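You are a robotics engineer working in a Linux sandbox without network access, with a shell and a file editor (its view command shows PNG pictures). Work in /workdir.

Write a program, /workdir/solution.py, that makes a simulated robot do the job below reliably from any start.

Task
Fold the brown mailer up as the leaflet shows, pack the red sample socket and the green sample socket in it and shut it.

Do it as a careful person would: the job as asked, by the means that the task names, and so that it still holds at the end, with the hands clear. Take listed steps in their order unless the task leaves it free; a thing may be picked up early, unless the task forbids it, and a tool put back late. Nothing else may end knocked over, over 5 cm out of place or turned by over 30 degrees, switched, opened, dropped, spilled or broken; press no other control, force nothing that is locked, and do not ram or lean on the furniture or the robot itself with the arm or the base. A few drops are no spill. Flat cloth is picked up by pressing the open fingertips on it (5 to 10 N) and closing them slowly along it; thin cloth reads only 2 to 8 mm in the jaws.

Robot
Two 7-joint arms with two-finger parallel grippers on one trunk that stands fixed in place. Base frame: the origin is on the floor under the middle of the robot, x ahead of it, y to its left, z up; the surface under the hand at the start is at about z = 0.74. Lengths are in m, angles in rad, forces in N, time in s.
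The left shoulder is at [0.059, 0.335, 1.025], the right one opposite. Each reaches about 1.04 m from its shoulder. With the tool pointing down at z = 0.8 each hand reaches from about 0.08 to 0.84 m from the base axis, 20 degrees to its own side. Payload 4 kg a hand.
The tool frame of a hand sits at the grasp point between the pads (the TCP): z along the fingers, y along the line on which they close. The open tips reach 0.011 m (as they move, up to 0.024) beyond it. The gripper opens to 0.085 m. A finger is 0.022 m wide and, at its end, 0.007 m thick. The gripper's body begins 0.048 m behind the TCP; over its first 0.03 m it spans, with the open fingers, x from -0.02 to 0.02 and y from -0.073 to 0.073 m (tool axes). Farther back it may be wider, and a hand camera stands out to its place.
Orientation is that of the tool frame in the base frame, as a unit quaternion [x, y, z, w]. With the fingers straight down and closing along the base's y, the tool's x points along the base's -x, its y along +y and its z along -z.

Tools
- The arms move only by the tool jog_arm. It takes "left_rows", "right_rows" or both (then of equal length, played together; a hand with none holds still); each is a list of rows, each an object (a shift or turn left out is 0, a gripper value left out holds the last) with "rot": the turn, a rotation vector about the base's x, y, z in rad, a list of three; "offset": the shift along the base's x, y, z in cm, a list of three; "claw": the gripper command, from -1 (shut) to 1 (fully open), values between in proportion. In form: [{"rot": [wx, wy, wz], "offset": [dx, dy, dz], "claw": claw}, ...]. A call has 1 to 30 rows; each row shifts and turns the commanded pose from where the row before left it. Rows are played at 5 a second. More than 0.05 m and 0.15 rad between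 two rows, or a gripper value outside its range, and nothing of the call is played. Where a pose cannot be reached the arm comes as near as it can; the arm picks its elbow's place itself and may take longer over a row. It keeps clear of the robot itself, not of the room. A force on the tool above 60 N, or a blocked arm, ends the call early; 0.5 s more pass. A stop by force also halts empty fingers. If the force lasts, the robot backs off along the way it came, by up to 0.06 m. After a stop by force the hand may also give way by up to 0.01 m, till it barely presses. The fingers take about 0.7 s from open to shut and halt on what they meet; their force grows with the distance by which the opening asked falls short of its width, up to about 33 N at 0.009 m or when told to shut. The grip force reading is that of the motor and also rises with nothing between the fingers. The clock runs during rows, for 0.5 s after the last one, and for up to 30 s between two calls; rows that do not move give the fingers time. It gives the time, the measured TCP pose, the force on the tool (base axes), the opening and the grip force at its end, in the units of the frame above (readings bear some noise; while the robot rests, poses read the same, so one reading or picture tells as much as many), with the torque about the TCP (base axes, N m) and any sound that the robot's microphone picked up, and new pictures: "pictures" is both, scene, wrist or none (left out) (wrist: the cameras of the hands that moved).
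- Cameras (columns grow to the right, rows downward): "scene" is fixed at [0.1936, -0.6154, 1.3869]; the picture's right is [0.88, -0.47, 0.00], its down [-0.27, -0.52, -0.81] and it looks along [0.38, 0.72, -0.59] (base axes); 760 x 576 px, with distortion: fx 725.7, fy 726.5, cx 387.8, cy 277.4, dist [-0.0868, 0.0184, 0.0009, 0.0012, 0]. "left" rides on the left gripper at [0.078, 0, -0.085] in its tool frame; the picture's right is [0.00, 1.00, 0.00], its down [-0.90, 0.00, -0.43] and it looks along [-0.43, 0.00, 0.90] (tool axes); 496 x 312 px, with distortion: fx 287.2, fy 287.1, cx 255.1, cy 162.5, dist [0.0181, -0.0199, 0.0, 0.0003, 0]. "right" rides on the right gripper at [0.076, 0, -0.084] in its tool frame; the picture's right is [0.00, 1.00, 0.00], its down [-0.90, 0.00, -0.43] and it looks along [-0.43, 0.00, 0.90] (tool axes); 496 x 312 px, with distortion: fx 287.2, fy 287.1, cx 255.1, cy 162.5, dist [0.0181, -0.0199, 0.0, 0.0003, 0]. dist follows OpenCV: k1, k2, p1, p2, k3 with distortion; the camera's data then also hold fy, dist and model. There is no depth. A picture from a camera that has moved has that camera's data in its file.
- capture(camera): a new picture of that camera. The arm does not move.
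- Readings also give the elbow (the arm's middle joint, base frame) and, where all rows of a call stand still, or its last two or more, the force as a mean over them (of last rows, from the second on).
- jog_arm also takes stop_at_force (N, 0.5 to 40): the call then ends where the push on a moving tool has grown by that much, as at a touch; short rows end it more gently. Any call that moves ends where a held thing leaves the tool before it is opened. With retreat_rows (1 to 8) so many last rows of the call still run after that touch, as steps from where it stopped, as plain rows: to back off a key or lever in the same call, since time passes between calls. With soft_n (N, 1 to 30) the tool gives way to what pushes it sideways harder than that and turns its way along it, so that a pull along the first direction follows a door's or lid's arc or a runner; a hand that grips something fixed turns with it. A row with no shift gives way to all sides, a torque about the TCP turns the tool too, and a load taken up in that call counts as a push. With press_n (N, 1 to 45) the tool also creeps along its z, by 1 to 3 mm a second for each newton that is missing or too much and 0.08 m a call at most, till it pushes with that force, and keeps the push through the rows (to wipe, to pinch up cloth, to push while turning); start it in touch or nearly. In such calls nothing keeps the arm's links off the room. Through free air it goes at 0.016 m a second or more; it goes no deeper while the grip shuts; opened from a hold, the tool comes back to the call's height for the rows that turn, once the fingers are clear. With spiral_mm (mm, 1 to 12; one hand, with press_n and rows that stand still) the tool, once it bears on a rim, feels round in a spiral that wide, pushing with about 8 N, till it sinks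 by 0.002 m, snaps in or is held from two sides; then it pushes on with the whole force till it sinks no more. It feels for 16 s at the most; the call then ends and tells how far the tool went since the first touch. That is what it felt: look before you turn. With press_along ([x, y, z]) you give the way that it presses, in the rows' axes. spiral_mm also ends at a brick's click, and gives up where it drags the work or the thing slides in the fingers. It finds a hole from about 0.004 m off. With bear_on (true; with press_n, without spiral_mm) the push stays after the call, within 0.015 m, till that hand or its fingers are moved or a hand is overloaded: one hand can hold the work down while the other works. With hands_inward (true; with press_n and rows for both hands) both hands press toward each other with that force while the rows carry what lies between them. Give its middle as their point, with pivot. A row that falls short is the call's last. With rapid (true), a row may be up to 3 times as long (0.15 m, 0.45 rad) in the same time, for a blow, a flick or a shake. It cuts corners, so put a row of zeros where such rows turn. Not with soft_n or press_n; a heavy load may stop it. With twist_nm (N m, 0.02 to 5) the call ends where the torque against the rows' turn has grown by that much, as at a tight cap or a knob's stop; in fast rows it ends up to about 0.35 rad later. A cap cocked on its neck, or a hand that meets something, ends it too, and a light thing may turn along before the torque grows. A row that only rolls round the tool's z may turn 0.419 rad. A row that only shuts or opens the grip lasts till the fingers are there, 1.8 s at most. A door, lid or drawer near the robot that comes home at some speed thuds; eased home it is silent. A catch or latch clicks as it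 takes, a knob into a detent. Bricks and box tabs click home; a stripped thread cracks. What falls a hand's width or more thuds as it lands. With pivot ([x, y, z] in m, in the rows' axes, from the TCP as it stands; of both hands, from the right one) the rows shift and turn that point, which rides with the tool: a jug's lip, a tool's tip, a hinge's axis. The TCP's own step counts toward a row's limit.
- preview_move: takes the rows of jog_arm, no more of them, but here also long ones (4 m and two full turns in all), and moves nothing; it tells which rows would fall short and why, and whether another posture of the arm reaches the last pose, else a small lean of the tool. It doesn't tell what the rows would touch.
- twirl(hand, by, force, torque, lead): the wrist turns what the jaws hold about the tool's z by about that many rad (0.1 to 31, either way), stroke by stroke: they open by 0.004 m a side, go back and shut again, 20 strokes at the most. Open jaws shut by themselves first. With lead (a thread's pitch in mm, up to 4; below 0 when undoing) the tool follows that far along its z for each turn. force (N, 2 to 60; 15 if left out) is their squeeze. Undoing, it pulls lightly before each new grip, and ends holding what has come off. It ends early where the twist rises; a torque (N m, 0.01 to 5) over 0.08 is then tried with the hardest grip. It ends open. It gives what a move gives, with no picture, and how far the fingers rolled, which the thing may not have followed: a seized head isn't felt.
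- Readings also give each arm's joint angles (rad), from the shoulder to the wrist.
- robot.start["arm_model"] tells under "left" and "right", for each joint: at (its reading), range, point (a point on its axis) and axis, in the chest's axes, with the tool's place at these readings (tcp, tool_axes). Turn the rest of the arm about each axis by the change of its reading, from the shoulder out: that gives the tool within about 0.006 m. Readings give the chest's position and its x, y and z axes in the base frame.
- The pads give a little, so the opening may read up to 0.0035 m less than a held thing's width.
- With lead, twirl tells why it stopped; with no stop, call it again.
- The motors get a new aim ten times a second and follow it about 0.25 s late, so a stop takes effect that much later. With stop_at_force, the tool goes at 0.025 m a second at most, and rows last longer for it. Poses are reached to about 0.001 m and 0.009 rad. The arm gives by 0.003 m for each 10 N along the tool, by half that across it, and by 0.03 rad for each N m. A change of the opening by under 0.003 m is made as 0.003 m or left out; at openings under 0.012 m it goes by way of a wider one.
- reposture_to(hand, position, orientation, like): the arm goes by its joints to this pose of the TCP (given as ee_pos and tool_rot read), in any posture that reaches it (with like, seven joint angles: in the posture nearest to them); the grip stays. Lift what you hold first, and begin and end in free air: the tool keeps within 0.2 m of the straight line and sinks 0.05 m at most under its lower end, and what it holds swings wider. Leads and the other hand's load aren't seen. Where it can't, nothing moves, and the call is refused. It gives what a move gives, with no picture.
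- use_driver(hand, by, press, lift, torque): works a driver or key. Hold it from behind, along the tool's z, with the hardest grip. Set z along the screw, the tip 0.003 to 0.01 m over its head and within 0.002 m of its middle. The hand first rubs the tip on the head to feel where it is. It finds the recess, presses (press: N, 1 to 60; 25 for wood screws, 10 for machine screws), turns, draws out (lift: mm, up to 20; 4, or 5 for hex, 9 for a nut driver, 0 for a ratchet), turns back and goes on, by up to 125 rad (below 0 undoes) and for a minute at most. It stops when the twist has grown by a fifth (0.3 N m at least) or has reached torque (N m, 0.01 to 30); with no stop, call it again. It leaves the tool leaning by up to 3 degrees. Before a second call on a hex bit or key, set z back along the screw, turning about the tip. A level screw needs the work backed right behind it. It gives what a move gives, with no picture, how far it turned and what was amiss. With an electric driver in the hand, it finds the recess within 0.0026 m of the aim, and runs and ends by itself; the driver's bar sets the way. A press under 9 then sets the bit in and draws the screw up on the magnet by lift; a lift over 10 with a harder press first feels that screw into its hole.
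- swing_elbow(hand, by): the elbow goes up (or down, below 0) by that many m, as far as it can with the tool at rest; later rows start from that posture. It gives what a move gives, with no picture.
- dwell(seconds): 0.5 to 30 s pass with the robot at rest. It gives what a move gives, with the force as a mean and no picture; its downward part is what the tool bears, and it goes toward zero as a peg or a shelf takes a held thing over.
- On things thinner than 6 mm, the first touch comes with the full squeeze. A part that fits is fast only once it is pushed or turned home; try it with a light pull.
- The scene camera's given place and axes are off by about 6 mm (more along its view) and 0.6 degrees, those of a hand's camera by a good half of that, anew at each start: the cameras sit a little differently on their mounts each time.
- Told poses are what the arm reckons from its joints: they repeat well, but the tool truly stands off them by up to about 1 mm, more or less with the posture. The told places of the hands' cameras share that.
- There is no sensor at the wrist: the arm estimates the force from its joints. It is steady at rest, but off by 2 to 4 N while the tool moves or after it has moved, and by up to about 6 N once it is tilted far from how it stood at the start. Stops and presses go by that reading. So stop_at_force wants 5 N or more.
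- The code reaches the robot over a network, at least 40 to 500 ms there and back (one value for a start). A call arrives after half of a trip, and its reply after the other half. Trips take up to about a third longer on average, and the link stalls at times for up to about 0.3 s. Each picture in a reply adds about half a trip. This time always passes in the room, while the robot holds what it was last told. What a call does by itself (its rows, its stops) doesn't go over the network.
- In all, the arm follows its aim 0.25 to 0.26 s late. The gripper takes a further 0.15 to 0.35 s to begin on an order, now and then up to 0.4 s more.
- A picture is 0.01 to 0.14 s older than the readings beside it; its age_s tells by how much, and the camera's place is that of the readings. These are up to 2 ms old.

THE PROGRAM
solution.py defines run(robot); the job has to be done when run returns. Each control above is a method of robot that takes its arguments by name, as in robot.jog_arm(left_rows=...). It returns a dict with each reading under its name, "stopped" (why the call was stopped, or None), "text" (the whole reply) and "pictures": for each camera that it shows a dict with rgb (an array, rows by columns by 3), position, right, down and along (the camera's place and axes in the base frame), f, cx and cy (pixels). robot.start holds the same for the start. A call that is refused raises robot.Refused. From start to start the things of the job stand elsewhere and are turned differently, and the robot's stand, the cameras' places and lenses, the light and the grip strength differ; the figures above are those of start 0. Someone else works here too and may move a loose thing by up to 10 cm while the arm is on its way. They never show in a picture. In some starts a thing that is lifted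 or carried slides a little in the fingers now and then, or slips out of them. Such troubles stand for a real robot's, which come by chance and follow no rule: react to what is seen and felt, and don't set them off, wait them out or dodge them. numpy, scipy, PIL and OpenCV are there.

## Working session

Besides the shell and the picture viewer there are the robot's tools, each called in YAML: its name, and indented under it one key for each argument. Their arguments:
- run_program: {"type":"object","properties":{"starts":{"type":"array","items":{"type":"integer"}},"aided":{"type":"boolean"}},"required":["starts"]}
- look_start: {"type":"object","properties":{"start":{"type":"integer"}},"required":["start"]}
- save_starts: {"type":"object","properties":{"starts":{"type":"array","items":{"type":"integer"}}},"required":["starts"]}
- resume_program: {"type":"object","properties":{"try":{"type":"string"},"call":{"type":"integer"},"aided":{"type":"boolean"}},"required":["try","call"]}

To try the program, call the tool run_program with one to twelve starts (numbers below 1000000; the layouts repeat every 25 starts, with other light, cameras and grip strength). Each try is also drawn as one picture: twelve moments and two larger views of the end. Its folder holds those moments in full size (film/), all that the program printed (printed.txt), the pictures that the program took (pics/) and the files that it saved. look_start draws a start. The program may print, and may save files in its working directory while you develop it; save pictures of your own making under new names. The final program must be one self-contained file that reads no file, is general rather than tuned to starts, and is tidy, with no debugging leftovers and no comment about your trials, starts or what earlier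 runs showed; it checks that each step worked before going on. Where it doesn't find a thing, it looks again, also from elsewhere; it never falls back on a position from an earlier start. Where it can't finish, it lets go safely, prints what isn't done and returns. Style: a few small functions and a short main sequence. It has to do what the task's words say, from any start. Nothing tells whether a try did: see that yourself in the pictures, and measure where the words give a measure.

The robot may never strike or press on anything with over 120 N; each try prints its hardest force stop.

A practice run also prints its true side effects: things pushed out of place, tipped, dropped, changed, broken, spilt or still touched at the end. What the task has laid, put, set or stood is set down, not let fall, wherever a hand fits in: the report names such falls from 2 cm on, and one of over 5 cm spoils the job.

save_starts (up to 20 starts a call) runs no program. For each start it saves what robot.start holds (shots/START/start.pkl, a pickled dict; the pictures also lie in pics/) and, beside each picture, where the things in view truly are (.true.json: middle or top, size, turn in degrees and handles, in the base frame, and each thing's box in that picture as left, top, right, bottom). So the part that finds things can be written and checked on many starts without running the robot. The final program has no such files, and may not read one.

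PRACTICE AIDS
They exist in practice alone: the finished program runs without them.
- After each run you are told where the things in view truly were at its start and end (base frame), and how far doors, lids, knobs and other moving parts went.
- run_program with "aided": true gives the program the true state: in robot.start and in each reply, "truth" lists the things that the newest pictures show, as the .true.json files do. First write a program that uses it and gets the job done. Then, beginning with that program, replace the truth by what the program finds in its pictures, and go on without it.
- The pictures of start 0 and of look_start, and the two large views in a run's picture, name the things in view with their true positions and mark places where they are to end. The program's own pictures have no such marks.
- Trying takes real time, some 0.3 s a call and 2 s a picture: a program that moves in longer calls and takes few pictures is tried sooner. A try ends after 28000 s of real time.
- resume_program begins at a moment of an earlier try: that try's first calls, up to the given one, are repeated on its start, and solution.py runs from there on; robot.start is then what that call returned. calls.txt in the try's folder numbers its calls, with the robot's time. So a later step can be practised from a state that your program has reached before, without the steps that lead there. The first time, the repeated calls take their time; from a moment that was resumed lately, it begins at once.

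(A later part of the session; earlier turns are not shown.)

run_program:
  starts: [178,188,193,194,197,198,176,177,180,181,184,185]
  aided: true

```text
start 178: the program ran to its end; ended at 954 s after 390 calls; force stops 0; side effects: none; picture: runs/048_start178/film.png
truly, at the start (base frame, m): brown mailer middle [0.367, 0.206, 0.741], turned -68.0 degrees; red sample socket middle [0.582, 0.404, 0.768], turned 105.0 degrees; brown mailer inside top [0.371, 0.207, 0.743], turned -68.0 degrees; green sample socket middle [0.469, -0.099, 0.768], turned -56.0 degrees; socket lid middle [0.578, 0.403, 0.794], turned to -0.0 degrees (shut 0.0, open 115.0); socket lid middle [0.473, -0.097, 0.794], turned to -0.0 degrees (shut 0.0, open 115.0); brown mailer right inner wall middle [0.444, 0.018, 0.741], turned to -0.0 degrees (shut 90.0, open 0.0); brown mailer right wall top middle [0.43, 0.052, 0.741], turned to -0.0 degrees (shut 90.0, open 0.0); brown mailer right front ear middle [0.33, 0.067, 0.741], turned to -0.0 degrees (shut 90.0, open 0.0); brown mailer right outer wall middle [0.416, 0.087, 0.741], turned to 0.0 degrees (shut 90.0, open 0.0); brown mailer left lid wing middle [0.488, 0.372, 0.741], turned to 0.0 degrees (shut 90.0, open 0.0); yellow plug middle [0.394, 0.492, 0.746], turned 90.0 degrees; brown mailer right back ear middle [0.491, 0.134, 0.741], turned to 0.0 degrees (shut 90.0, open 0.0); green plug middle [0.342, 0.492, 0.746], turned 90.0 degrees; brown mailer left back ear middle [0.404, 0.344, 0.741], turned to 0.0 degrees (shut 90.0, open 0.0); caged glass middle [0.413, -0.245, 0.794], turned 0.0 degrees
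truly, at the end (base frame, m): brown mailer middle [0.364, 0.162, 0.741], turned -96.0 degrees; red sample socket middle [0.669, 0.419, 0.771], turned 94.0 degrees; green sample socket middle [0.469, -0.099, 0.768], turned -56.0 degrees; brown mailer right lid wing middle [0.407, 0.049, 0.863], turned to -0.9 degrees (shut 90.0, open 0.0); brown mailer left lid wing middle [0.43, 0.263, 0.863], turned to -0.7 degrees (shut 90.0, open 0.0); socket lid middle [0.473, -0.097, 0.794], turned to -0.0 degrees (shut 0.0, open 115.0); brown mailer tuck flap middle [0.418, 0.156, 0.946], turned to 1.0 degrees (shut 90.0, open 0.0); brown mailer right wall top middle [0.354, 0.072, 0.811], turned to 88.8 degrees (shut 90.0, open 0.0); brown mailer left wall top middle [0.374, 0.252, 0.81], turned to 92.5 degrees (shut 90.0, open 0.0); brown mailer lid middle [0.418, 0.156, 0.863], turned to -0.2 degrees (shut 90.0, open 0.0); caged glass middle [0.413, -0.245, 0.794], turned 0.0 degrees; socket lid middle [0.642, 0.417, 0.768], turned to -0.0 degrees (shut 0.0, open 115.0); brown mailer right outer wall middle [0.353, 0.069, 0.776], turned to 89.6 degrees (shut 90.0, open 0.0); brown mailer left outer wall middle [0.374, 0.255, 0.776], turned to 89.6 degrees (shut 90.0, open 0.0); yellow plug middle [0.394, 0.492, 0.746], turned 90.0 degrees; green plug middle [0.342, 0.492, 0.746], turned 90.0 degrees
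truly, parts that move: socket lid turns from 0 (shut) to 115 (open) degrees: -0 at the start, -0 to -0 on the way, -0 at the end; socket lid turns from 0 (shut) to 115 (open) degrees: -0 at the start, -0 to -0 on the way, -0 at the end; brown mailer right inner wall turns from 90 (shut) to 0 (open) degrees: -0 at the start, -0 to 109.6 on the way, 90.6 at the end; brown mailer right wall top turns from 90 (shut) to 0 (open) degrees: -0 at the start, -0.6 to 98 on the way, 88.8 at the end; brown mailer right front ear turns from 90 (shut) to 0 (open) degrees: -0 at the start, -27.9 to 144.3 on the way, 89.5 at the end; brown mailer right outer wall turns from 90 (shut) to 0 (open) degrees: 0 at the start, -0.1 to 90.4 on the way, 89.6 at the end; brown mailer left lid wing turns from 90 (shut) to 0 (open) degrees: 0 at the start, -0.8 to 10.8 on the way, -0.7 at the end; brown mailer right back ear turns from 90 (shut) to 0 (open) degrees: 0 at the start, -29.7 to 147.9 on the way, 89.5 at the end
A step broke off: the fingers did not get round the red socket
A step broke off: the fingers did not get round the red socket
A step broke off: the fingers did not get round the red socket
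A step broke off: the fingers did not get round the red socket

start 188: the program ran to its end; ended at 932 s after 341 calls; force stops 0; side effects: none; picture: runs/048_start188/film.png
truly, at the start (base frame, m): brown mailer middle [0.484, -0.017, 0.741], turned -120.0 degrees; red sample socket middle [0.67, 0.194, 0.768], turned -81.0 degrees; brown mailer inside top [0.488, -0.019, 0.743], turned -120.0 degrees; green sample socket middle [0.593, -0.279, 0.768], turned 131.0 degrees; socket lid middle [0.589, -0.282, 0.794], turned to -0.0 degrees (shut 0.0, open 115.0); caged glass middle [0.513, -0.395, 0.794], turned 0.0 degrees; brown mailer right back ear middle [0.503, -0.159, 0.741], turned to 0.0 degrees (shut 90.0, open 0.0); brown mailer right lid wing middle [0.582, -0.197, 0.741], turned to 0.0 degrees (shut 90.0, open 0.0); brown mailer left front ear middle [0.466, 0.126, 0.741], turned to -0.0 degrees (shut 90.0, open 0.0); brown mailer right wall top middle [0.401, -0.16, 0.741], turned to 0.0 degrees (shut 90.0, open 0.0); brown mailer right inner wall middle [0.383, -0.192, 0.741], turned to 0.0 degrees (shut 90.0, open 0.0); brown mailer right outer wall middle [0.42, -0.127, 0.741], turned to -0.0 degrees (shut 90.0, open 0.0); brown mailer front wall middle [0.408, 0.027, 0.741], turned to 0.0 degrees (shut 90.0, open 0.0); brown mailer left outer wall middle [0.548, 0.094, 0.741], turned to -0.0 degrees (shut 90.0, open 0.0); brown mailer left wall top middle [0.567, 0.127, 0.741], turned to 0.0 degrees (shut 90.0, open 0.0); brown mailer back wall middle [0.561, -0.061, 0.741], turned to -0.0 degrees (shut 90.0, open 0.0)
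truly, at the end (base frame, m): brown mailer left wall top middle [0.5, 0.07, 0.811], turned to 87.9 degrees (shut 90.0, open 0.0); brown mailer right wall top middle [0.477, -0.109, 0.811], turned to 89.6 degrees (shut 90.0, open 0.0); brown mailer left lid wing middle [0.5, 0.058, 0.783], turned to 98.0 degrees (shut 90.0, open 0.0); brown mailer right lid wing middle [0.48, -0.098, 0.783], turned to 96.9 degrees (shut 90.0, open 0.0); brown mailer left outer wall middle [0.5, 0.073, 0.776], turned to 89.6 degrees (shut 90.0, open 0.0); brown mailer right outer wall middle [0.476, -0.112, 0.776], turned to 89.6 degrees (shut 90.0, open 0.0); brown mailer left inner wall middle [0.499, 0.066, 0.777], turned to 91.5 degrees (shut 90.0, open 0.0); brown mailer right inner wall middle [0.477, -0.105, 0.777], turned to 89.8 degrees (shut 90.0, open 0.0); brown mailer lid middle [0.488, -0.02, 0.808], turned to 91.4 degrees (shut 90.0, open 0.0); brown mailer front wall middle [0.434, -0.013, 0.776], turned to 89.3 degrees (shut 90.0, open 0.0); brown mailer tuck flap middle [0.437, -0.013, 0.775], turned to 88.2 degrees (shut 90.0, open 0.0); brown mailer back wall middle [0.541, -0.026, 0.776], turned to 91.1 degrees (shut 90.0, open 0.0); caged glass middle [0.513, -0.395, 0.794], turned 0.0 degrees; yellow plug middle [0.494, 0.342, 0.746], turned 90.0 degrees; green plug middle [0.442, 0.342, 0.746], turned 90.0 degrees; thumb nut middle [0.363, -0.375, 0.747], turned -90.0 degrees
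truly, parts that move: socket lid turns from 0 (shut) to 115 (open) degrees: -0 at the start, -0 to -0 on the way, -0 at the end; brown mailer right back ear turns from 90 (shut) to 0 (open) degrees: 0 at the start, -31 to 146.4 on the way, 89.5 at the end; brown mailer right lid wing turns from 90 (shut) to 0 (open) degrees: 0 at the start, -0.7 to 170.2 on the way, 96.9 at the end; brown mailer left front ear turns from 90 (shut) to 0 (open) degrees: -0 at the start, -22.7 to 143.8 on the way, 89.5 at the end; brown mailer right wall top turns from 90 (shut) to 0 (open) degrees: 0 at the start, -0.1 to 98 on the way, 89.6 at the end; brown mailer right inner wall turns from 90 (shut) to 0 (open) degrees: 0 at the start, 0 to 108.8 on the way, 89.8 at the end; brown mailer right outer wall turns from 90 (shut) to 0 (open) degrees: -0 at the start, -0 to 90.4 on the way, 89.6 at the end; brown mailer front wall turns from 90 (shut) to 0 (open) degrees: 0 at the start, 0 to 144.8 on the way, 89.3 at the end

start 193: the program ran to its end; ended at 862 s after 371 calls; force stops 0; side effects: none; picture: runs/048_start193/film.png
truly, at the start (base frame, m): brown mailer middle [0.303, 0.088, 0.741], turned -101.0 degrees; red sample socket middle [0.468, 0.349, 0.768], turned 77.0 degrees; brown mailer inside top [0.307, 0.087, 0.743], turned -101.0 degrees; green sample socket middle [0.575, -0.112, 0.768], turned -12.0 degrees; socket lid middle [0.464, 0.35, 0.794], turned to -0.0 degrees (shut 0.0, open 115.0); caged glass middle [0.413, -0.245, 0.794], turned 0.0 degrees; lantern leaflet middle [0.677, -0.41, 0.873], turned -90.0 degrees; socket lid middle [0.576, -0.108, 0.794], turned to -0.0 degrees (shut 0.0, open 115.0); yellow plug middle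 [0.394, 0.492, 0.746], turned 90.0 degrees; brown mailer left inner wall middle [0.343, 0.287, 0.741], turned to 0.0 degrees (shut 90.0, open 0.0); new bulb middle [0.263, -0.385, 0.781], turned -90.0 degrees; brown mailer left lid wing middle [0.496, 0.159, 0.741], turned to 0.0 degrees (shut 90.0, open 0.0); brown mailer left back ear middle [0.411, 0.182, 0.741], turned to 0.0 degrees (shut 90.0, open 0.0); brown mailer left wall top middle [0.336, 0.251, 0.741], turned to 0.0 degrees (shut 90.0, open 0.0); blackened bulb middle [0.263, -0.445, 0.781], turned -90.0 degrees; green plug middle [0.342, 0.492, 0.746], turned 90.0 degrees
truly, at the end (base frame, m): brown mailer middle [0.348, 0.085, 0.741], turned -84.0 degrees; red sample socket middle [0.468, 0.349, 0.768], turned 77.0 degrees; brown mailer inside top [0.352, 0.086, 0.743], turned -84.0 degrees; green sample socket middle [0.575, -0.112, 0.768], turned -12.0 degrees; brown mailer left lid wing middle [0.403, 0.2, 0.862], turned to -0.1 degrees (shut 90.0, open 0.0); brown mailer right lid wing middle [0.426, -0.014, 0.862], turned to -0.0 degrees (shut 90.0, open 0.0); brown mailer tuck flap middle [0.423, 0.094, 0.945], turned to 0.9 degrees (shut 90.0, open 0.0); brown mailer left inner wall middle [0.335, 0.201, 0.809], turned to 65.1 degrees (shut 90.0, open 0.0); brown mailer right inner wall middle [0.368, -0.095, 0.806], turned to 7.5 degrees (shut 90.0, open 0.0); brown mailer left wall top middle [0.332, 0.23, 0.79], turned to 46.3 degrees (shut 90.0, open 0.0); brown mailer right wall top middle [0.365, -0.067, 0.782], turned to 0.8 degrees (shut 90.0, open 0.0); brown mailer lid middle [0.415, 0.093, 0.862], turned to 0.2 degrees (shut 90.0, open 0.0); brown mailer left front ear middle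 [0.305, 0.173, 0.776], turned to 85.2 degrees (shut 90.0, open 0.0); brown mailer right front ear middle [0.325, -0.01, 0.776], turned to 83.7 degrees (shut 90.0, open 0.0); brown mailer left back ear middle [0.372, 0.18, 0.777], turned to 85.1 degrees (shut 90.0, open 0.0); brown mailer right back ear middle [0.392, -0.003, 0.777], turned to 83.9 degrees (shut 90.0, open 0.0)
truly, parts that move: socket lid turns from 0 (shut) to 115 (open) degrees: -0 at the start, -0 to -0 on the way, -0 at the end; socket lid turns from 0 (shut) to 115 (open) degrees: -0 at the start, -0 to -0 on the way, -0 at the end; brown mailer left inner wall turns from 90 (shut) to 0 (open) degrees: 0 at the start, 0 to 109.9 on the way, 65.1 at the end; brown mailer left lid wing turns from 90 (shut) to 0 (open) degrees: 0 at the start, -1.1 to 8.2 on the way, -0.1 at the end; brown mailer left back ear turns from 90 (shut) to 0 (open) degrees: 0 at the start, -28.7 to 146.4 on the way, 85.1 at the end; brown mailer left wall top turns from 90 (shut) to 0 (open) degrees: 0 at the start, 0 to 90.2 on the way, 46.3 at the end; socket lid turns from 0 (shut) to 115 (open) degrees: -0 at the start, -0 to -0 on the way, -0 at the end; brown mailer left outer wall turns from 90 (shut) to 0 (open) degrees: -0 at the start, -0.1 to 90.4 on the way, 40.6 at the end

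start 194: the program ran to its end; ended at 874 s after 351 calls; force stops 0; side effects: none; picture: runs/048_start194/film.png
truly, at the start (base frame, m): brown mailer middle [0.415, 0.022, 0.741], turned -86.0 degrees; red sample socket middle [0.652, 0.168, 0.768], turned 165.0 degrees; brown mailer inside top [0.419, 0.022, 0.743], turned -86.0 degrees; green sample socket middle [0.539, -0.296, 0.768], turned 4.0 degrees; socket lid middle [0.539, -0.292, 0.794], turned to -0.0 degrees (shut 0.0, open 115.0); caged glass middle [0.513, -0.395, 0.794], turned 0.0 degrees; brown mailer right inner wall middle [0.428, -0.181, 0.741], turned to 0.0 degrees (shut 90.0, open 0.0); brown mailer right wall top middle [0.426, -0.144, 0.741], turned to 0.0 degrees (shut 90.0, open 0.0); brown mailer right back ear middle [0.509, -0.086, 0.741], turned to 0.0 degrees (shut 90.0, open 0.0); brown mailer right outer wall middle [0.423, -0.106, 0.741], turned to -0.0 degrees (shut 90.0, open 0.0); brown mailer right lid wing middle [0.597, -0.074, 0.741], turned to 0.0 degrees (shut 90.0, open 0.0); brown mailer left wall top middle [0.404, 0.187, 0.741], turned to 0.0 degrees (shut 90.0, open 0.0); brown mailer left outer wall middle [0.407, 0.15, 0.741], turned to -0.0 degrees (shut 90.0, open 0.0); brown mailer right front ear middle [0.335, -0.097, 0.741], turned to -0.0 degrees (shut 90.0, open 0.0); brown mailer left inner wall middle [0.402, 0.224, 0.741], turned to 0.0 degrees (shut 90.0, open 0.0); brown mailer left back ear middle [0.494, 0.141, 0.741], turned to 0.0 degrees (shut 90.0, open 0.0)
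truly, at the end (base frame, m): brown mailer left wall top middle [0.433, 0.109, 0.811], turned to 89.0 degrees (shut 90.0, open 0.0); brown mailer right wall top middle [0.452, -0.071, 0.811], turned to 90.3 degrees (shut 90.0, open 0.0); brown mailer left lid wing middle [0.436, 0.099, 0.783], turned to 93.9 degrees (shut 90.0, open 0.0); brown mailer right lid wing middle [0.453, -0.06, 0.783], turned to 94.7 degrees (shut 90.0, open 0.0); brown mailer left outer wall middle [0.433, 0.112, 0.776], turned to 89.6 degrees (shut 90.0, open 0.0); brown mailer right outer wall middle [0.452, -0.074, 0.776], turned to 89.6 degrees (shut 90.0, open 0.0); brown mailer left inner wall middle [0.434, 0.105, 0.777], turned to 90.4 degrees (shut 90.0, open 0.0); brown mailer right inner wall middle [0.452, -0.067, 0.777], turned to 89.1 degrees (shut 90.0, open 0.0); brown mailer lid middle [0.443, 0.019, 0.808], turned to 91.4 degrees (shut 90.0, open 0.0); brown mailer front wall middle [0.389, 0.013, 0.776], turned to 89.3 degrees (shut 90.0, open 0.0); brown mailer tuck flap middle [0.392, 0.014, 0.775], turned to 88.2 degrees (shut 90.0, open 0.0); brown mailer back wall middle [0.496, 0.025, 0.776], turned to 91.1 degrees (shut 90.0, open 0.0); green plug middle [0.442, 0.342, 0.746], turned 90.0 degrees; red plug middle [0.39, 0.342, 0.746], turned 90.0 degrees; yellow plug middle [0.494, 0.342, 0.746], turned 90.0 degrees; blue plug middle [0.338, 0.342, 0.746], turned 90.0 degrees
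truly, parts that move: socket lid turns from 0 (shut) to 115 (open) degrees: -0 at the start, -0 to -0 on the way, -0 at the end; brown mailer right inner wall turns from 90 (shut) to 0 (open) degrees: 0 at the start, 0 to 109.2 on the way, 89.1 at the end; brown mailer right wall top turns from 90 (shut) to 0 (open) degrees: 0 at the start, -0.1 to 98 on the way, 90.3 at the end; brown mailer right back ear turns from 90 (shut) to 0 (open) degrees: 0 at the start, -28 to 146.9 on the way, 89.5 at the end; brown mailer right outer wall turns from 90 (shut) to 0 (open) degrees: -0 at the start, -0.1 to 90.4 on the way, 89.6 at the end; brown mailer right lid wing turns from 90 (shut) to 0 (open) degrees: 0 at the start, -0.9 to 172 on the way, 94.7 at the end; brown mailer left wall top turns from 90 (shut) to 0 (open) degrees: 0 at the start, -0.7 to 97.8 on the way, 89 at the end; brown mailer left outer wall turns from 90 (shut) to 0 (open) degrees: -0 at the start, -0.1 to 90.4 on the way, 89.6 at the end

start 197: the program ran to its end; ended at 808 s after 351 calls; force stops 0; side effects: none; picture: runs/048_start197/film.png
truly, at the start (base frame, m): brown mailer middle [0.336, 0.031, 0.741], turned -106.0 degrees; red sample socket middle [0.576, 0.287, 0.768], turned 107.0 degrees; brown mailer inside top [0.34, 0.029, 0.743], turned -106.0 degrees; green sample socket middle [0.57, -0.228, 0.768], turned 159.0 degrees; socket lid middle [0.572, 0.286, 0.794], turned to -0.0 degrees (shut 0.0, open 115.0); yellow plug middle [0.394, 0.392, 0.746], turned 90.0 degrees; brown mailer left inner wall middle [0.394, 0.225, 0.741], turned to 0.0 degrees (shut 90.0, open 0.0); green plug middle [0.342, 0.392, 0.746], turned 90.0 degrees; socket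 lid middle [0.568, -0.231, 0.794], turned to -0.0 degrees (shut 0.0, open 115.0); brown mailer left wall top middle [0.383, 0.19, 0.741], turned to 0.0 degrees (shut 90.0, open 0.0); caged glass middle [0.413, -0.345, 0.794], turned 0.0 degrees; brown mailer left back ear middle [0.452, 0.115, 0.741], turned to 0.0 degrees (shut 90.0, open 0.0); brown mailer left outer wall middle [0.373, 0.153, 0.741], turned to -0.0 degrees (shut 90.0, open 0.0); brown mailer right lid wing middle [0.474, -0.122, 0.741], turned to 0.0 degrees (shut 90.0, open 0.0); brown mailer left lid wing middle [0.535, 0.084, 0.741], turned to 0.0 degrees (shut 90.0, open 0.0); brown mailer right back ear middle [0.388, -0.103, 0.741], turned to 0.0 degrees (shut 90.0, open 0.0)
truly, at the end (base frame, m): brown mailer right wall top middle [0.438, -0.051, 0.811], turned to 89.9 degrees (shut 90.0, open 0.0); brown mailer left wall top middle [0.474, 0.125, 0.81], turned to 90.5 degrees (shut 90.0, open 0.0); brown mailer right lid wing middle [0.442, -0.042, 0.783], turned to 93.7 degrees (shut 90.0, open 0.0); brown mailer left lid wing middle [0.474, 0.115, 0.783], turned to 94.3 degrees (shut 90.0, open 0.0); brown mailer right outer wall middle [0.437, -0.055, 0.776], turned to 89.6 degrees (shut 90.0, open 0.0); brown mailer left outer wall middle [0.475, 0.129, 0.776], turned to 89.6 degrees (shut 90.0, open 0.0); brown mailer right inner wall middle [0.439, -0.048, 0.777], turned to 89.5 degrees (shut 90.0, open 0.0); brown mailer left inner wall middle [0.474, 0.122, 0.777], turned to 88.9 degrees (shut 90.0, open 0.0); brown mailer lid middle [0.456, 0.037, 0.808], turned to 91.4 degrees (shut 90.0, open 0.0); brown mailer front wall middle [0.403, 0.048, 0.776], turned to 89.3 degrees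 (shut 90.0, open 0.0); brown mailer tuck flap middle [0.406, 0.047, 0.775], turned to 88.2 degrees (shut 90.0, open 0.0); brown mailer back wall middle [0.508, 0.026, 0.776], turned to 91.1 degrees (shut 90.0, open 0.0); caged glass middle [0.413, -0.345, 0.794], turned 0.0 degrees; yellow plug middle [0.394, 0.392, 0.746], turned 90.0 degrees; mailer leaflet middle [0.765, 0.093, 0.873], turned -89.0 degrees; green plug middle [0.342, 0.392, 0.746], turned 90.0 degrees
truly, parts that move: socket lid turns from 0 (shut) to 115 (open) degrees: -0 at the start, -0 to -0 on the way, -0 at the end; brown mailer left inner wall turns from 90 (shut) to 0 (open) degrees: 0 at the start, 0 to 109.6 on the way, 88.9 at the end; socket lid turns from 0 (shut) to 115 (open) degrees: -0 at the start, -0 to -0 on the way, -0 at the end; brown mailer left wall top turns from 90 (shut) to 0 (open) degrees: 0 at the start, -0.8 to 96.6 on the way, 90.5 at the end; brown mailer left back ear turns from 90 (shut) to 0 (open) degrees: 0 at the start, -29.3 to 144.7 on the way, 89.5 at the end; brown mailer left outer wall turns from 90 (shut) to 0 (open) degrees: -0 at the start, -0 to 90.4 on the way, 89.6 at the end; brown mailer right lid wing turns from 90 (shut) to 0 (open) degrees: 0 at the start, -1.5 to 169.6 on the way, 93.7 at the end; brown mailer left lid wing turns from 90 (shut) to 0 (open) degrees: 0 at the start, -0.4 to 172 on the way, 94.3 at the end
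A step broke off: stopped in row 25 (right hand): the arm was blocked (upper arm on something outside); the commanded pose is now the measured one

start 198: the program ran to its end; ended at 820 s after 340 calls; force stops 0; side effects: none; picture: runs/048_start198/film.png
truly, at the start (base frame, m): brown mailer middle [0.493, -0.079, 0.741], turned -75.0 degrees; red sample socket middle [0.643, 0.229, 0.768], turned 16.0 degrees; brown mailer inside top [0.497, -0.078, 0.743], turned -75.0 degrees; green sample socket middle [0.714, -0.228, 0.768], turned -117.0 degrees; socket lid middle [0.641, 0.233, 0.794], turned to -0.0 degrees (shut 0.0, open 115.0); brown mailer right front ear middle [0.44, -0.212, 0.741], turned to -0.0 degrees (shut 90.0, open 0.0); brown mailer right wall top middle [0.538, -0.239, 0.741], turned to 0.0 degrees (shut 90.0, open 0.0); caged glass middle [0.563, -0.395, 0.794], turned 0.0 degrees; brown mailer right inner wall middle [0.547, -0.275, 0.741], turned to 0.0 degrees (shut 90.0, open 0.0); brown mailer right outer wall middle [0.527, -0.202, 0.741], turned to -0.0 degrees (shut 90.0, open 0.0); brown mailer left inner wall middle [0.439, 0.117, 0.741], turned to 0.0 degrees (shut 90.0, open 0.0); brown mailer left wall top middle [0.449, 0.081, 0.741], turned to 0.0 degrees (shut 90.0, open 0.0); thumb nut middle [0.413, -0.375, 0.747], turned -90.0 degrees; brown mailer left back ear middle [0.547, 0.054, 0.741], turned to 0.0 degrees (shut 90.0, open 0.0); brown mailer left outer wall middle [0.459, 0.044, 0.741], turned to -0.0 degrees (shut 90.0, open 0.0); brown mailer left lid wing middle [0.633, 0.071, 0.741], turned to 0.0 degrees (shut 90.0, open 0.0)
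truly, at the end (base frame, m): brown mailer right wall top middle [0.501, -0.166, 0.811], turned to 88.5 degrees (shut 90.0, open 0.0); brown mailer left wall top middle [0.491, 0.014, 0.811], turned to 87.7 degrees (shut 90.0, open 0.0); brown mailer right lid wing middle [0.502, -0.156, 0.783], turned to 94.4 degrees (shut 90.0, open 0.0); brown mailer left lid wing middle [0.494, 0.004, 0.783], turned to 94.8 degrees (shut 90.0, open 0.0); brown mailer right outer wall middle [0.501, -0.169, 0.776], turned to 89.6 degrees (shut 90.0, open 0.0); brown mailer left outer wall middle [0.491, 0.018, 0.776], turned to 89.6 degrees (shut 90.0, open 0.0); brown mailer right inner wall middle [0.501, -0.162, 0.777], turned to 90.9 degrees (shut 90.0, open 0.0); brown mailer left inner wall middle [0.492, 0.01, 0.777], turned to 91.7 degrees (shut 90.0, open 0.0); brown mailer lid middle [0.496, -0.076, 0.808], turned to 91.4 degrees (shut 90.0, open 0.0); brown mailer front wall middle [0.442, -0.079, 0.776], turned to 89.3 degrees (shut 90.0, open 0.0); brown mailer tuck flap middle [0.445, -0.079, 0.775], turned to 88.2 degrees (shut 90.0, open 0.0); brown mailer back wall middle [0.549, -0.073, 0.776], turned to 91.1 degrees (shut 90.0, open 0.0); caged glass middle [0.563, -0.395, 0.794], turned 0.0 degrees; thumb nut middle [0.413, -0.375, 0.747], turned -90.0 degrees; thumb nut middle [0.413, -0.435, 0.747], turned -90.0 degrees; green plug middle [0.492, 0.342, 0.746], turned 90.0 degrees
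truly, parts that move: socket lid turns from 0 (shut) to 115 (open) degrees: -0 at the start, -0 to -0 on the way, -0 at the end; brown mailer right front ear turns from 90 (shut) to 0 (open) degrees: -0 at the start, -22.6 to 146 on the way, 89.5 at the end; brown mailer right wall top turns from 90 (shut) to 0 (open) degrees: 0 at the start, -0.7 to 97.8 on the way, 88.5 at the end; brown mailer right inner wall turns from 90 (shut) to 0 (open) degrees: 0 at the start, -0.1 to 109 on the way, 90.9 at the end; brown mailer right outer wall turns from 90 (shut) to 0 (open) degrees: -0 at the start, -0 to 90.3 on the way, 89.6 at the end; brown mailer left inner wall turns from 90 (shut) to 0 (open) degrees: 0 at the start, 0 to 110.1 on the way, 91.7 at the end; brown mailer left wall top turns from 90 (shut) to 0 (open) degrees: 0 at the start, -0.9 to 97.6 on the way, 87.7 at the end; brown mailer left back ear turns from 90 (shut) to 0 (open) degrees: 0 at the start, -27.8 to 145.5 on the way, 89.5 at the end

start 176: the program ran to its end; ended at 865 s after 338 calls; force stops 0; side effects: none; picture: runs/048_start176/film.png
truly, at the start (base frame, m): brown mailer middle [0.349, 0.032, 0.741], turned -97.0 degrees; red sample socket middle [0.615, 0.234, 0.768], turned -149.0 degrees; brown mailer inside top [0.353, 0.031, 0.743], turned -97.0 degrees; green sample socket middle [0.591, -0.215, 0.768], turned -58.0 degrees; socket lid middle [0.618, 0.231, 0.794], turned to -0.0 degrees (shut 0.0, open 115.0); socket lid middle [0.595, -0.213, 0.794], turned to -0.0 degrees (shut 0.0, open 115.0); brown mailer left back ear middle [0.449, 0.134, 0.741], turned to 0.0 degrees (shut 90.0, open 0.0); brown mailer left lid wing middle [0.536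, 0.118, 0.741], turned to 0.0 degrees (shut 90.0, open 0.0); caged glass middle [0.463, -0.345, 0.794], turned 0.0 degrees; brown mailer left inner wall middle [0.373, 0.233, 0.741], turned to 0.0 degrees (shut 90.0, open 0.0); brown mailer left wall top middle [0.369, 0.196, 0.741], turned to 0.0 degrees (shut 90.0, open 0.0); brown mailer right lid wing middle [0.51, -0.096, 0.741], turned to 0.0 degrees (shut 90.0, open 0.0); brown mailer left outer wall middle [0.364, 0.159, 0.741], turned to -0.0 degrees (shut 90.0, open 0.0); brown mailer right back ear middle [0.422, -0.092, 0.741], turned to 0.0 degrees (shut 90.0, open 0.0); yellow plug middle [0.444, 0.392, 0.746], turned 90.0 degrees; green plug middle [0.392, 0.392, 0.746], turned 90.0 degrees
truly, at the end (base frame, m): brown mailer right wall top middle [0.41, -0.063, 0.81], turned to 91.4 degrees (shut 90.0, open 0.0); brown mailer left wall top middle [0.434, 0.116, 0.811], turned to 87.9 degrees (shut 90.0, open 0.0); brown mailer right lid wing middle [0.413, -0.053, 0.783], turned to 94.4 degrees (shut 90.0, open 0.0); brown mailer left lid wing middle [0.434, 0.106, 0.783], turned to 94.1 degrees (shut 90.0, open 0.0); brown mailer right outer wall middle [0.41, -0.066, 0.776], turned to 89.6 degrees (shut 90.0, open 0.0); brown mailer left outer wall middle [0.435, 0.12, 0.776], turned to 89.6 degrees (shut 90.0, open 0.0); brown mailer right inner wall middle [0.411, -0.059, 0.776], turned to 88.0 degrees (shut 90.0, open 0.0); brown mailer left inner wall middle [0.434, 0.113, 0.777], turned to 91.5 degrees (shut 90.0, open 0.0); brown mailer lid middle [0.422, 0.027, 0.808], turned to 91.4 degrees (shut 90.0, open 0.0); brown mailer front wall middle [0.368, 0.034, 0.776], turned to 89.3 degrees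 (shut 90.0, open 0.0); brown mailer tuck flap middle [0.371, 0.034, 0.775], turned to 88.2 degrees (shut 90.0, open 0.0); brown mailer back wall middle [0.475, 0.02, 0.776], turned to 91.1 degrees (shut 90.0, open 0.0); caged glass middle [0.463, -0.345, 0.794], turned 0.0 degrees; yellow plug middle [0.444, 0.392, 0.746], turned 90.0 degrees; green plug middle [0.392, 0.392, 0.746], turned 90.0 degrees; red plug middle [0.34, 0.392, 0.746], turned 90.0 degrees
truly, parts that move: socket lid turns from 0 (shut) to 115 (open) degrees: -0 at the start, -0 to -0 on the way, -0 at the end; socket lid turns from 0 (shut) to 115 (open) degrees: -0 at the start, -0 to -0 on the way, -0 at the end; brown mailer left back ear turns from 90 (shut) to 0 (open) degrees: 0 at the start, -30.2 to 146.8 on the way, 89.5 at the end; brown mailer left lid wing turns from 90 (shut) to 0 (open) degrees: 0 at the start, -0.2 to 169.5 on the way, 94.1 at the end; brown mailer left inner wall turns from 90 (shut) to 0 (open) degrees: 0 at the start, 0 to 109.9 on the way, 91.5 at the end; brown mailer left wall top turns from 90 (shut) to 0 (open) degrees: 0 at the start, -0.8 to 94.9 on the way, 87.9 at the end; brown mailer right lid wing turns from 90 (shut) to 0 (open) degrees: 0 at the start, -0.5 to 169.1 on the way, 94.4 at the end; brown mailer left outer wall turns from 90 (shut) to 0 (open) degrees: -0 at the start, -0.1 to 90.4 on the way, 89.6 at the end

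start 177: the program ran to its end; ended at 815 s after 345 calls; force stops 0; side effects: none; picture: runs/048_start177/film.png
truly, at the start (base frame, m): brown mailer middle [0.396, 0.013, 0.741], turned -101.0 degrees; red sample socket middle [0.65, 0.269, 0.768], turned -33.0 degrees; brown mailer inside top [0.4, 0.013, 0.743], turned -101.0 degrees; green sample socket middle [0.564, -0.221, 0.768], turned 143.0 degrees; socket lid middle [0.561, -0.224, 0.794], turned to -0.0 degrees (shut 0.0, open 115.0); caged glass middle [0.513, -0.345, 0.794], turned 0.0 degrees; socket lid middle [0.652, 0.272, 0.794], turned to -0.0 degrees (shut 0.0, open 115.0); brown mailer right lid wing middle [0.548, -0.125, 0.741], turned to 0.0 degrees (shut 90.0, open 0.0); brown mailer right back ear middle [0.461, -0.115, 0.741], turned to 0.0 degrees (shut 90.0, open 0.0); brown mailer left back ear middle [0.503, 0.109, 0.741], turned to 0.0 degrees (shut 90.0, open 0.0); brown mailer left inner wall middle [0.434, 0.213, 0.741], turned to 0.0 degrees (shut 90.0, open 0.0); brown mailer left wall top middle [0.427, 0.176, 0.741], turned to 0.0 degrees (shut 90.0, open 0.0); brown mailer left outer wall middle [0.42, 0.139, 0.741], turned to -0.0 degrees (shut 90.0, open 0.0); brown mailer left lid wing middle [0.588, 0.087, 0.741], turned to 0.0 degrees (shut 90.0, open 0.0); brown mailer right inner wall middle [0.358, -0.186, 0.741], turned to 0.0 degrees (shut 90.0, open 0.0); brown mailer right wall top middle [0.365, -0.149, 0.741], turned to 0.0 degrees (shut 90.0, open 0.0)
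truly, at the end (base frame, m): brown mailer left wall top middle [0.454, 0.1, 0.811], turned to 87.1 degrees (shut 90.0, open 0.0); brown mailer right wall top middle [0.434, -0.08, 0.811], turned to 90.0 degrees (shut 90.0, open 0.0); brown mailer left lid wing middle [0.455, 0.089, 0.783], turned to 94.7 degrees (shut 90.0, open 0.0); brown mailer right lid wing middle [0.437, -0.07, 0.783], turned to 93.4 degrees (shut 90.0, open 0.0); brown mailer left outer wall middle [0.454, 0.103, 0.776], turned to 89.6 degrees (shut 90.0, open 0.0); brown mailer left inner wall middle [0.454, 0.096, 0.777], turned to 92.3 degrees (shut 90.0, open 0.0); brown mailer right outer wall middle [0.434, -0.083, 0.776], turned to 89.6 degrees (shut 90.0, open 0.0); brown mailer right inner wall middle [0.434, -0.076, 0.777], turned to 89.4 degrees (shut 90.0, open 0.0); brown mailer lid middle [0.444, 0.01, 0.808], turned to 91.4 degrees (shut 90.0, open 0.0); brown mailer front wall middle [0.39, 0.016, 0.776], turned to 89.3 degrees (shut 90.0, open 0.0); brown mailer tuck flap middle [0.393, 0.016, 0.775], turned to 88.2 degrees (shut 90.0, open 0.0); brown mailer back wall middle [0.497, 0.004, 0.776], turned to 91.1 degrees (shut 90.0, open 0.0); caged glass middle [0.513, -0.345, 0.794], turned 0.0 degrees; thumb nut middle [0.363, -0.325, 0.747], turned -90.0 degrees; green plug middle [0.442, 0.392, 0.746], turned 90.0 degrees; yellow plug middle [0.494, 0.392, 0.746], turned 90.0 degrees
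truly, parts that move: socket lid turns from 0 (shut) to 115 (open) degrees: -0 at the start, -0 to -0 on the way, -0 at the end; socket lid turns from 0 (shut) to 115 (open) degrees: -0 at the start, -0 to -0 on the way, -0 at the end; brown mailer right lid wing turns from 90 (shut) to 0 (open) degrees: 0 at the start, -1 to 169 on the way, 93.4 at the end; brown mailer right back ear turns from 90 (shut) to 0 (open) degrees: 0 at the start, -28.3 to 146.2 on the way, 89.5 at the end; brown mailer left back ear turns from 90 (shut) to 0 (open) degrees: 0 at the start, -28.3 to 146.6 on the way, 89.5 at the end; brown mailer left inner wall turns from 90 (shut) to 0 (open) degrees: 0 at the start, 0 to 109.8 on the way, 92.3 at the end; brown mailer left wall top turns from 90 (shut) to 0 (open) degrees: 0 at the start, -0.8 to 96 on the way, 87.1 at the end; brown mailer left outer wall turns from 90 (shut) to 0 (open) degrees: -0 at the start, -0.1 to 90.4 on the way, 89.6 at the end

start 180: the program ran to its end; ended at 792 s after 347 calls; force stops 0; side effects: none; picture: runs/048_start180/film.png
truly, at the start (base frame, m): brown mailer middle [0.395, 0.037, 0.741], turned -86.0 degrees; red sample socket middle [0.522, 0.271, 0.768], turned -152.0 degrees; brown mailer inside top [0.399, 0.037, 0.743], turned -86.0 degrees; green sample socket middle [0.526, -0.193, 0.768], turned -18.0 degrees; socket lid middle [0.524, 0.267, 0.794], turned to -0.0 degrees (shut 0.0, open 115.0); brown mailer left inner wall middle [0.381, 0.24, 0.741], turned to 0.0 degrees (shut 90.0, open 0.0); yellow plug middle [0.444, 0.392, 0.746], turned 90.0 degrees; socket lid middle [0.527, -0.189, 0.794], turned to -0.0 degrees (shut 0.0, open 115.0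); brown mailer left wall top middle [0.384, 0.202, 0.741], turned to 0.0 degrees (shut 90.0, open 0.0); green plug middle [0.392, 0.392, 0.746], turned 90.0 degrees; brown mailer left back ear middle [0.474, 0.156, 0.741], turned to 0.0 degrees (shut 90.0, open 0.0); brown mailer left outer wall middle [0.386, 0.165, 0.741], turned to -0.0 degrees (shut 90.0, open 0.0); brown mailer left lid wing middle [0.562, 0.156, 0.741], turned to 0.0 degrees (shut 90.0, open 0.0); red plug middle [0.34, 0.392, 0.746], turned 90.0 degrees; brown mailer right inner wall middle [0.408, -0.166, 0.741], turned to 0.0 degrees (shut 90.0, open 0.0); brown mailer right wall top middle [0.406, -0.129, 0.741], turned to 0.0 degrees (shut 90.0, open 0.0)
truly, at the end (base frame, m): brown mailer right wall top middle [0.419, -0.055, 0.81], turned to 91.7 degrees (shut 90.0, open 0.0); brown mailer left wall top middle [0.419, 0.126, 0.811], turned to 89.7 degrees (shut 90.0, open 0.0); brown mailer right lid wing middle [0.42, -0.045, 0.783], turned to 94.0 degrees (shut 90.0, open 0.0); brown mailer left lid wing middle [0.421, 0.116, 0.783], turned to 93.6 degrees (shut 90.0, open 0.0); brown mailer right outer wall middle [0.418, -0.058, 0.776], turned to 89.6 degrees (shut 90.0, open 0.0); brown mailer left outer wall middle [0.42, 0.129, 0.776], turned to 89.6 degrees (shut 90.0, open 0.0); brown mailer right inner wall middle [0.419, -0.051, 0.776], turned to 87.7 degrees (shut 90.0, open 0.0); brown mailer left inner wall middle [0.419, 0.122, 0.777], turned to 89.7 degrees (shut 90.0, open 0.0); brown mailer lid middle [0.419, 0.036, 0.808], turned to 91.4 degrees (shut 90.0, open 0.0); brown mailer front wall middle [0.365, 0.036, 0.776], turned to 89.3 degrees (shut 90.0, open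 0.0); brown mailer tuck flap middle [0.368, 0.036, 0.775], turned to 88.2 degrees (shut 90.0, open 0.0); brown mailer back wall middle [0.472, 0.035, 0.776], turned to 91.1 degrees (shut 90.0, open 0.0); caged glass middle [0.463, -0.345, 0.794], turned 0.0 degrees; green plug middle [0.392, 0.392, 0.746], turned 90.0 degrees; yellow plug middle [0.444, 0.392, 0.746], turned 90.0 degrees; red plug middle [0.34, 0.392, 0.746], turned 90.0 degrees
truly, parts that move: socket lid turns from 0 (shut) to 115 (open) degrees: -0 at the start, -0 to -0 on the way, -0 at the end; brown mailer left inner wall turns from 90 (shut) to 0 (open) degrees: 0 at the start, 0 to 109.3 on the way, 89.7 at the end; socket lid turns from 0 (shut) to 115 (open) degrees: -0 at the start, -0 to -0 on the way, -0 at the end; brown mailer left wall top turns from 90 (shut) to 0 (open) degrees: 0 at the start, -0.1 to 97.5 on the way, 89.7 at the end; brown mailer left back ear turns from 90 (shut) to 0 (open) degrees: 0 at the start, -30 to 148 on the way, 89.5 at the end; brown mailer left outer wall turns from 90 (shut) to 0 (open) degrees: -0 at the start, -0 to 90.4 on the way, 89.6 at the end; brown mailer left lid wing turns from 90 (shut) to 0 (open) degrees: 0 at the start, -0.5 to 169.2 on the way, 93.6 at the end; brown mailer right inner wall turns from 90 (shut) to 0 (open) degrees: 0 at the start, 0 to 109.7 on the way, 87.7 at the end

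start 181: the program ran to its end; ended at 859 s after 340 calls; force stops 0; side effects: none; picture: runs/048_start181/film.png
truly, at the start (base frame, m): brown mailer middle [0.465, 0.051, 0.741], turned -86.0 degrees; red sample socket middle [0.671, 0.252, 0.768], turned 142.0 degrees; brown mailer inside top [0.469, 0.052, 0.743], turned -86.0 degrees; green sample socket middle [0.711, -0.238, 0.768], turned -140.0 degrees; caged glass middle [0.563, -0.345, 0.794], turned 0.0 degrees; brown mailer right inner wall middle [0.479, -0.151, 0.741], turned to 0.0 degrees (shut 90.0, open 0.0); thumb nut middle [0.413, -0.325, 0.747], turned -90.0 degrees; brown mailer right wall top middle [0.476, -0.114, 0.741], turned to 0.0 degrees (shut 90.0, open 0.0); socket lid middle [0.713, -0.241, 0.794], turned to -0.0 degrees (shut 0.0, open 115.0); brown mailer right outer wall middle [0.474, -0.076, 0.741], turned to -0.0 degrees (shut 90.0, open 0.0); thumb nut middle [0.413, -0.385, 0.747], turned -90.0 degrees; brown mailer right back ear middle [0.56, -0.056, 0.741], turned to 0.0 degrees (shut 90.0, open 0.0); brown mailer right front ear middle [0.386, -0.068, 0.741], turned to -0.0 degrees (shut 90.0, open 0.0); new bulb middle [0.413, -0.485, 0.781], turned -90.0 degrees; blue plug middle [0.388, 0.392, 0.746], turned 90.0 degrees; brown mailer right lid wing middle [0.647, -0.044, 0.741], turned to 0.0 degrees (shut 90.0, open 0.0)
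truly, at the end (base frame, m): brown mailer middle [0.486, 0.064, 0.741], turned -83.0 degrees; red sample socket middle [0.671, 0.252, 0.768], turned 142.0 degrees; brown mailer inside top [0.49, 0.064, 0.743], turned -83.0 degrees; green sample socket middle [0.711, -0.238, 0.768], turned -140.0 degrees; brown mailer left lid wing middle [0.526, 0.167, 0.865], turned to 52.2 degrees (shut 90.0, open 0.0); brown mailer right lid wing middle [0.57, -0.034, 0.861], turned to 0.0 degrees (shut 90.0, open 0.0); brown mailer tuck flap middle [0.571, 0.074, 0.944], turned to 0.8 degrees (shut 90.0, open 0.0); brown mailer left inner wall middle [0.473, 0.168, 0.813], turned to 69.0 degrees (shut 90.0, open 0.0); brown mailer right inner wall middle [0.508, -0.116, 0.806], turned to 7.5 degrees (shut 90.0, open 0.0); brown mailer left wall top middle [0.47, 0.2, 0.799], turned to 40.8 degrees (shut 90.0, open 0.0); brown mailer right wall top middle [0.504, -0.088, 0.782], turned to 0.9 degrees (shut 90.0, open 0.0); brown mailer lid middle [0.558, 0.073, 0.862], turned to -1.7 degrees (shut 90.0, open 0.0); brown mailer right front ear middle [0.464, -0.032, 0.776], turned to 84.3 degrees (shut 90.0, open 0.0); brown mailer right back ear middle [0.532, -0.025, 0.778], turned to 80.8 degrees (shut 90.0, open 0.0); brown mailer left outer wall middle [0.472, 0.178, 0.768], turned to 51.0 degrees (shut 90.0, open 0.0); brown mailer left back ear middle [0.51, 0.157, 0.778], turned to 91.1 degrees (shut 90.0, open 0.0)
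truly, parts that move: brown mailer right inner wall turns from 90 (shut) to 0 (open) degrees: 0 at the start, 0 to 23 on the way, 7.5 at the end; brown mailer right wall top turns from 90 (shut) to 0 (open) degrees: 0 at the start, -0.7 to 14.7 on the way, 0.9 at the end; socket lid turns from 0 (shut) to 115 (open) degrees: -0 at the start, -0 to -0 on the way, -0 at the end; brown mailer right outer wall turns from 90 (shut) to 0 (open) degrees: -0 at the start, -0 to 75.9 on the way, 33.7 at the end; brown mailer right back ear turns from 90 (shut) to 0 (open) degrees: 0 at the start, -27.6 to 139.7 on the way, 80.8 at the end; brown mailer right front ear turns from 90 (shut) to 0 (open) degrees: -0 at the start, -27.4 to 145.6 on the way, 84.3 at the end; brown mailer right lid wing turns from 90 (shut) to 0 (open) degrees: 0 at the start, 0 to 0 on the way, 0 at the end; brown mailer left inner wall turns from 90 (shut) to 0 (open) degrees: 0 at the start, 0 to 123.1 on the way, 69 at the end

start 184: the program ran to its end; ended at 738 s after 315 calls; force stops 0; side effects: none; picture: runs/048_start184/film.png
truly, at the start (base frame, m): brown mailer middle [0.451, 0.112, 0.741], turned -105.0 degrees; red sample socket middle [0.618, 0.325, 0.768], turned 62.0 degrees; brown mailer inside top [0.455, 0.111, 0.743], turned -105.0 degrees; green sample socket middle [0.636, -0.136, 0.768], turned 4.0 degrees; socket lid middle [0.615, 0.327, 0.794], turned to -0.0 degrees (shut 0.0, open 115.0); blackened bulb middle [0.363, -0.495, 0.781], turned -90.0 degrees; scrap tray middle [0.478, -0.63, 0.757], turned -90.0 degrees; brown mailer left inner wall middle [0.505, 0.308, 0.741], turned to 0.0 degrees (shut 90.0, open 0.0); yellow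 plug middle [0.494, 0.442, 0.746], turned 90.0 degrees; brown mailer left wall top middle [0.495, 0.272, 0.741], turned to 0.0 degrees (shut 90.0, open 0.0); new bulb middle [0.363, -0.435, 0.781], turned -90.0 degrees; green plug middle [0.442, 0.442, 0.746], turned 90.0 degrees; brown mailer left outer wall middle [0.485, 0.236, 0.741], turned to -0.0 degrees (shut 90.0, open 0.0); bulb holder middle [0.363, -0.465, 0.75], turned -90.0 degrees; red plug middle [0.39, 0.442, 0.746], turned 90.0 degrees; brown mailer left back ear middle [0.565, 0.199, 0.741], turned to 0.0 degrees (shut 90.0, open 0.0)
truly, at the end (base frame, m): brown mailer middle [0.452, 0.11, 0.741], turned -88.0 degrees; brown mailer inside top [0.456, 0.11, 0.743], turned -88.0 degrees; green sample socket middle [0.636, -0.136, 0.768], turned 4.0 degrees; brown mailer left lid wing middle [0.516, 0.22, 0.862], turned to 0.3 degrees (shut 90.0, open 0.0); brown mailer right lid wing middle [0.522, 0.005, 0.862], turned to 0.6 degrees (shut 90.0, open 0.0); brown mailer tuck flap middle [0.528, 0.112, 0.945], turned to 0.9 degrees (shut 90.0, open 0.0); brown mailer left inner wall middle [0.448, 0.215, 0.814], turned to 65.9 degrees (shut 90.0, open 0.0); brown mailer right inner wall middle [0.458, -0.071, 0.808], turned to 8.1 degrees (shut 90.0, open 0.0); brown mailer left wall top middle [0.447, 0.247, 0.799], turned to 42.1 degrees (shut 90.0, open 0.0); brown mailer right wall top middle [0.457, -0.043, 0.782], turned to 0.9 degrees (shut 90.0, open 0.0); brown mailer lid middle [0.519, 0.112, 0.862], turned to -0.0 degrees (shut 90.0, open 0.0); brown mailer left front ear middle [0.416, 0.201, 0.777], turned to 84.9 degrees (shut 90.0, open 0.0); brown mailer right front ear middle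 [0.421, 0.016, 0.777], turned to 83.7 degrees (shut 90.0, open 0.0); brown mailer left outer wall middle [0.448, 0.225, 0.768], turned to 50.9 degrees (shut 90.0, open 0.0); brown mailer left back ear middle [0.483, 0.203, 0.777], turned to 85.7 degrees (shut 90.0, open 0.0); brown mailer right back ear middle [0.489, 0.019, 0.777], turned to 85.7 degrees (shut 90.0, open 0.0)
truly, parts that move: socket lid turns from 0 (shut) to 115 (open) degrees: -0 at the start, -0 to -0 on the way, -0 at the end; brown mailer left inner wall turns from 90 (shut) to 0 (open) degrees: 0 at the start, 0 to 111 on the way, 65.9 at the end; brown mailer left wall top turns from 90 (shut) to 0 (open) degrees: 0 at the start, -0.7 to 83.5 on the way, 42.1 at the end; brown mailer left outer wall turns from 90 (shut) to 0 (open) degrees: -0 at the start, -0 to 90.4 on the way, 50.9 at the end; brown mailer left back ear turns from 90 (shut) to 0 (open) degrees: 0 at the start, -28 to 147.3 on the way, 85.7 at the end; brown mailer left front ear turns from 90 (shut) to 0 (open) degrees: -0 at the start, -24 to 145.9 on the way, 84.9 at the end; brown mailer left lid wing turns from 90 (shut) to 0 (open) degrees: 0 at the start, -0.7 to 0.9 on the way, 0.3 at the end; brown mailer right inner wall turns from 90 (shut) to 0 (open) degrees: 0 at the start, 0 to 24.4 on the way, 8.1 at the end

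start 185: the program ran to its end; ended at 817 s after 329 calls; force stops 0; side effects: none; picture: runs/048_start185/film.png
truly, at the start (base frame, m): brown mailer middle [0.467, -0.087, 0.741], turned -88.0 degrees; red sample socket middle [0.593, 0.155, 0.768], turned -105.0 degrees; brown mailer inside top [0.471, -0.087, 0.743], turned -88.0 degrees; green sample socket middle [0.74, -0.304, 0.768], turned -26.0 degrees; blackened bulb middle [0.363, -0.645, 0.781], turned -90.0 degrees; new bulb middle [0.363, -0.585, 0.781], turned -90.0 degrees; bulb holder middle [0.363, -0.615, 0.75], turned -90.0 degrees; scrap tray middle [0.478, -0.78, 0.757], turned -90.0 degrees; socket lid middle [0.597, 0.154, 0.794], turned to -0.0 degrees (shut 0.0, open 115.0); brown mailer left inner wall middle [0.462, 0.116, 0.741], turned to 0.0 degrees (shut 90.0, open 0.0); brown mailer left wall top middle [0.463, 0.079, 0.741], turned to 0.0 degrees (shut 90.0, open 0.0); thumb nut middle [0.363, -0.485, 0.747], turned -90.0 degrees; brown mailer left outer wall middle [0.464, 0.041, 0.741], turned to -0.0 degrees (shut 90.0, open 0.0); green plug middle [0.442, 0.292, 0.746], turned 90.0 degrees; red plug middle [0.39, 0.292, 0.746], turned 90.0 degrees; brown mailer left front ear middle [0.377, 0.025, 0.741], turned to -0.0 degrees (shut 90.0, open 0.0)
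truly, at the end (base frame, m): brown mailer left wall top middle [0.468, 0.005, 0.811], turned to 86.5 degrees (shut 90.0, open 0.0); brown mailer right wall top middle [0.47, -0.175, 0.811], turned to 89.6 degrees (shut 90.0, open 0.0); brown mailer left lid wing middle [0.47, -0.005, 0.783], turned to 93.7 degrees (shut 90.0, open 0.0); brown mailer right lid wing middle [0.472, -0.165, 0.783], turned to 94.3 degrees (shut 90.0, open 0.0); brown mailer left outer wall middle [0.468, 0.008, 0.776], turned to 89.6 degrees (shut 90.0, open 0.0); brown mailer right outer wall middle [0.47, -0.179, 0.776], turned to 89.6 degrees (shut 90.0, open 0.0); brown mailer left inner wall middle [0.468, 0.001, 0.777], turned to 92.9 degrees (shut 90.0, open 0.0); brown mailer right inner wall middle [0.47, -0.172, 0.777], turned to 89.8 degrees (shut 90.0, open 0.0); brown mailer lid middle [0.469, -0.085, 0.808], turned to 91.4 degrees (shut 90.0, open 0.0); brown mailer front wall middle [0.415, -0.086, 0.776], turned to 89.3 degrees (shut 90.0, open 0.0); brown mailer tuck flap middle [0.418, -0.086, 0.775], turned to 88.2 degrees (shut 90.0, open 0.0); brown mailer back wall middle [0.522, -0.084, 0.776], turned to 91.1 degrees (shut 90.0, open 0.0); caged glass middle [0.513, -0.445, 0.794], turned 0.0 degrees; thumb nut middle [0.363, -0.425, 0.747], turned -90.0 degrees; green plug middle [0.442, 0.292, 0.746], turned 90.0 degrees; yellow plug middle [0.494, 0.292, 0.746], turned 90.0 degrees
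truly, parts that move: socket lid turns from 0 (shut) to 115 (open) degrees: -0 at the start, -0 to -0 on the way, -0 at the end; brown mailer left inner wall turns from 90 (shut) to 0 (open) degrees: 0 at the start, 0 to 109.6 on the way, 92.9 at the end; brown mailer left wall top turns from 90 (shut) to 0 (open) degrees: 0 at the start, -0.6 to 97.5 on the way, 86.5 at the end; brown mailer left outer wall turns from 90 (shut) to 0 (open) degrees: -0 at the start, -0.1 to 90.4 on the way, 89.6 at the end; brown mailer left front ear turns from 90 (shut) to 0 (open) degrees: -0 at the start, -25.6 to 144 on the way, 89.5 at the end; brown mailer right wall top turns from 90 (shut) to 0 (open) degrees: 0 at the start, 0 to 97.9 on the way, 89.6 at the end; brown mailer right outer wall turns from 90 (shut) to 0 (open) degrees: -0 at the start, -0 to 90.4 on the way, 89.6 at the end; brown mailer right inner wall turns from 90 (shut) to 0 (open) degrees: 0 at the start, 0 to 109.6 on the way, 89.8 at the end
```

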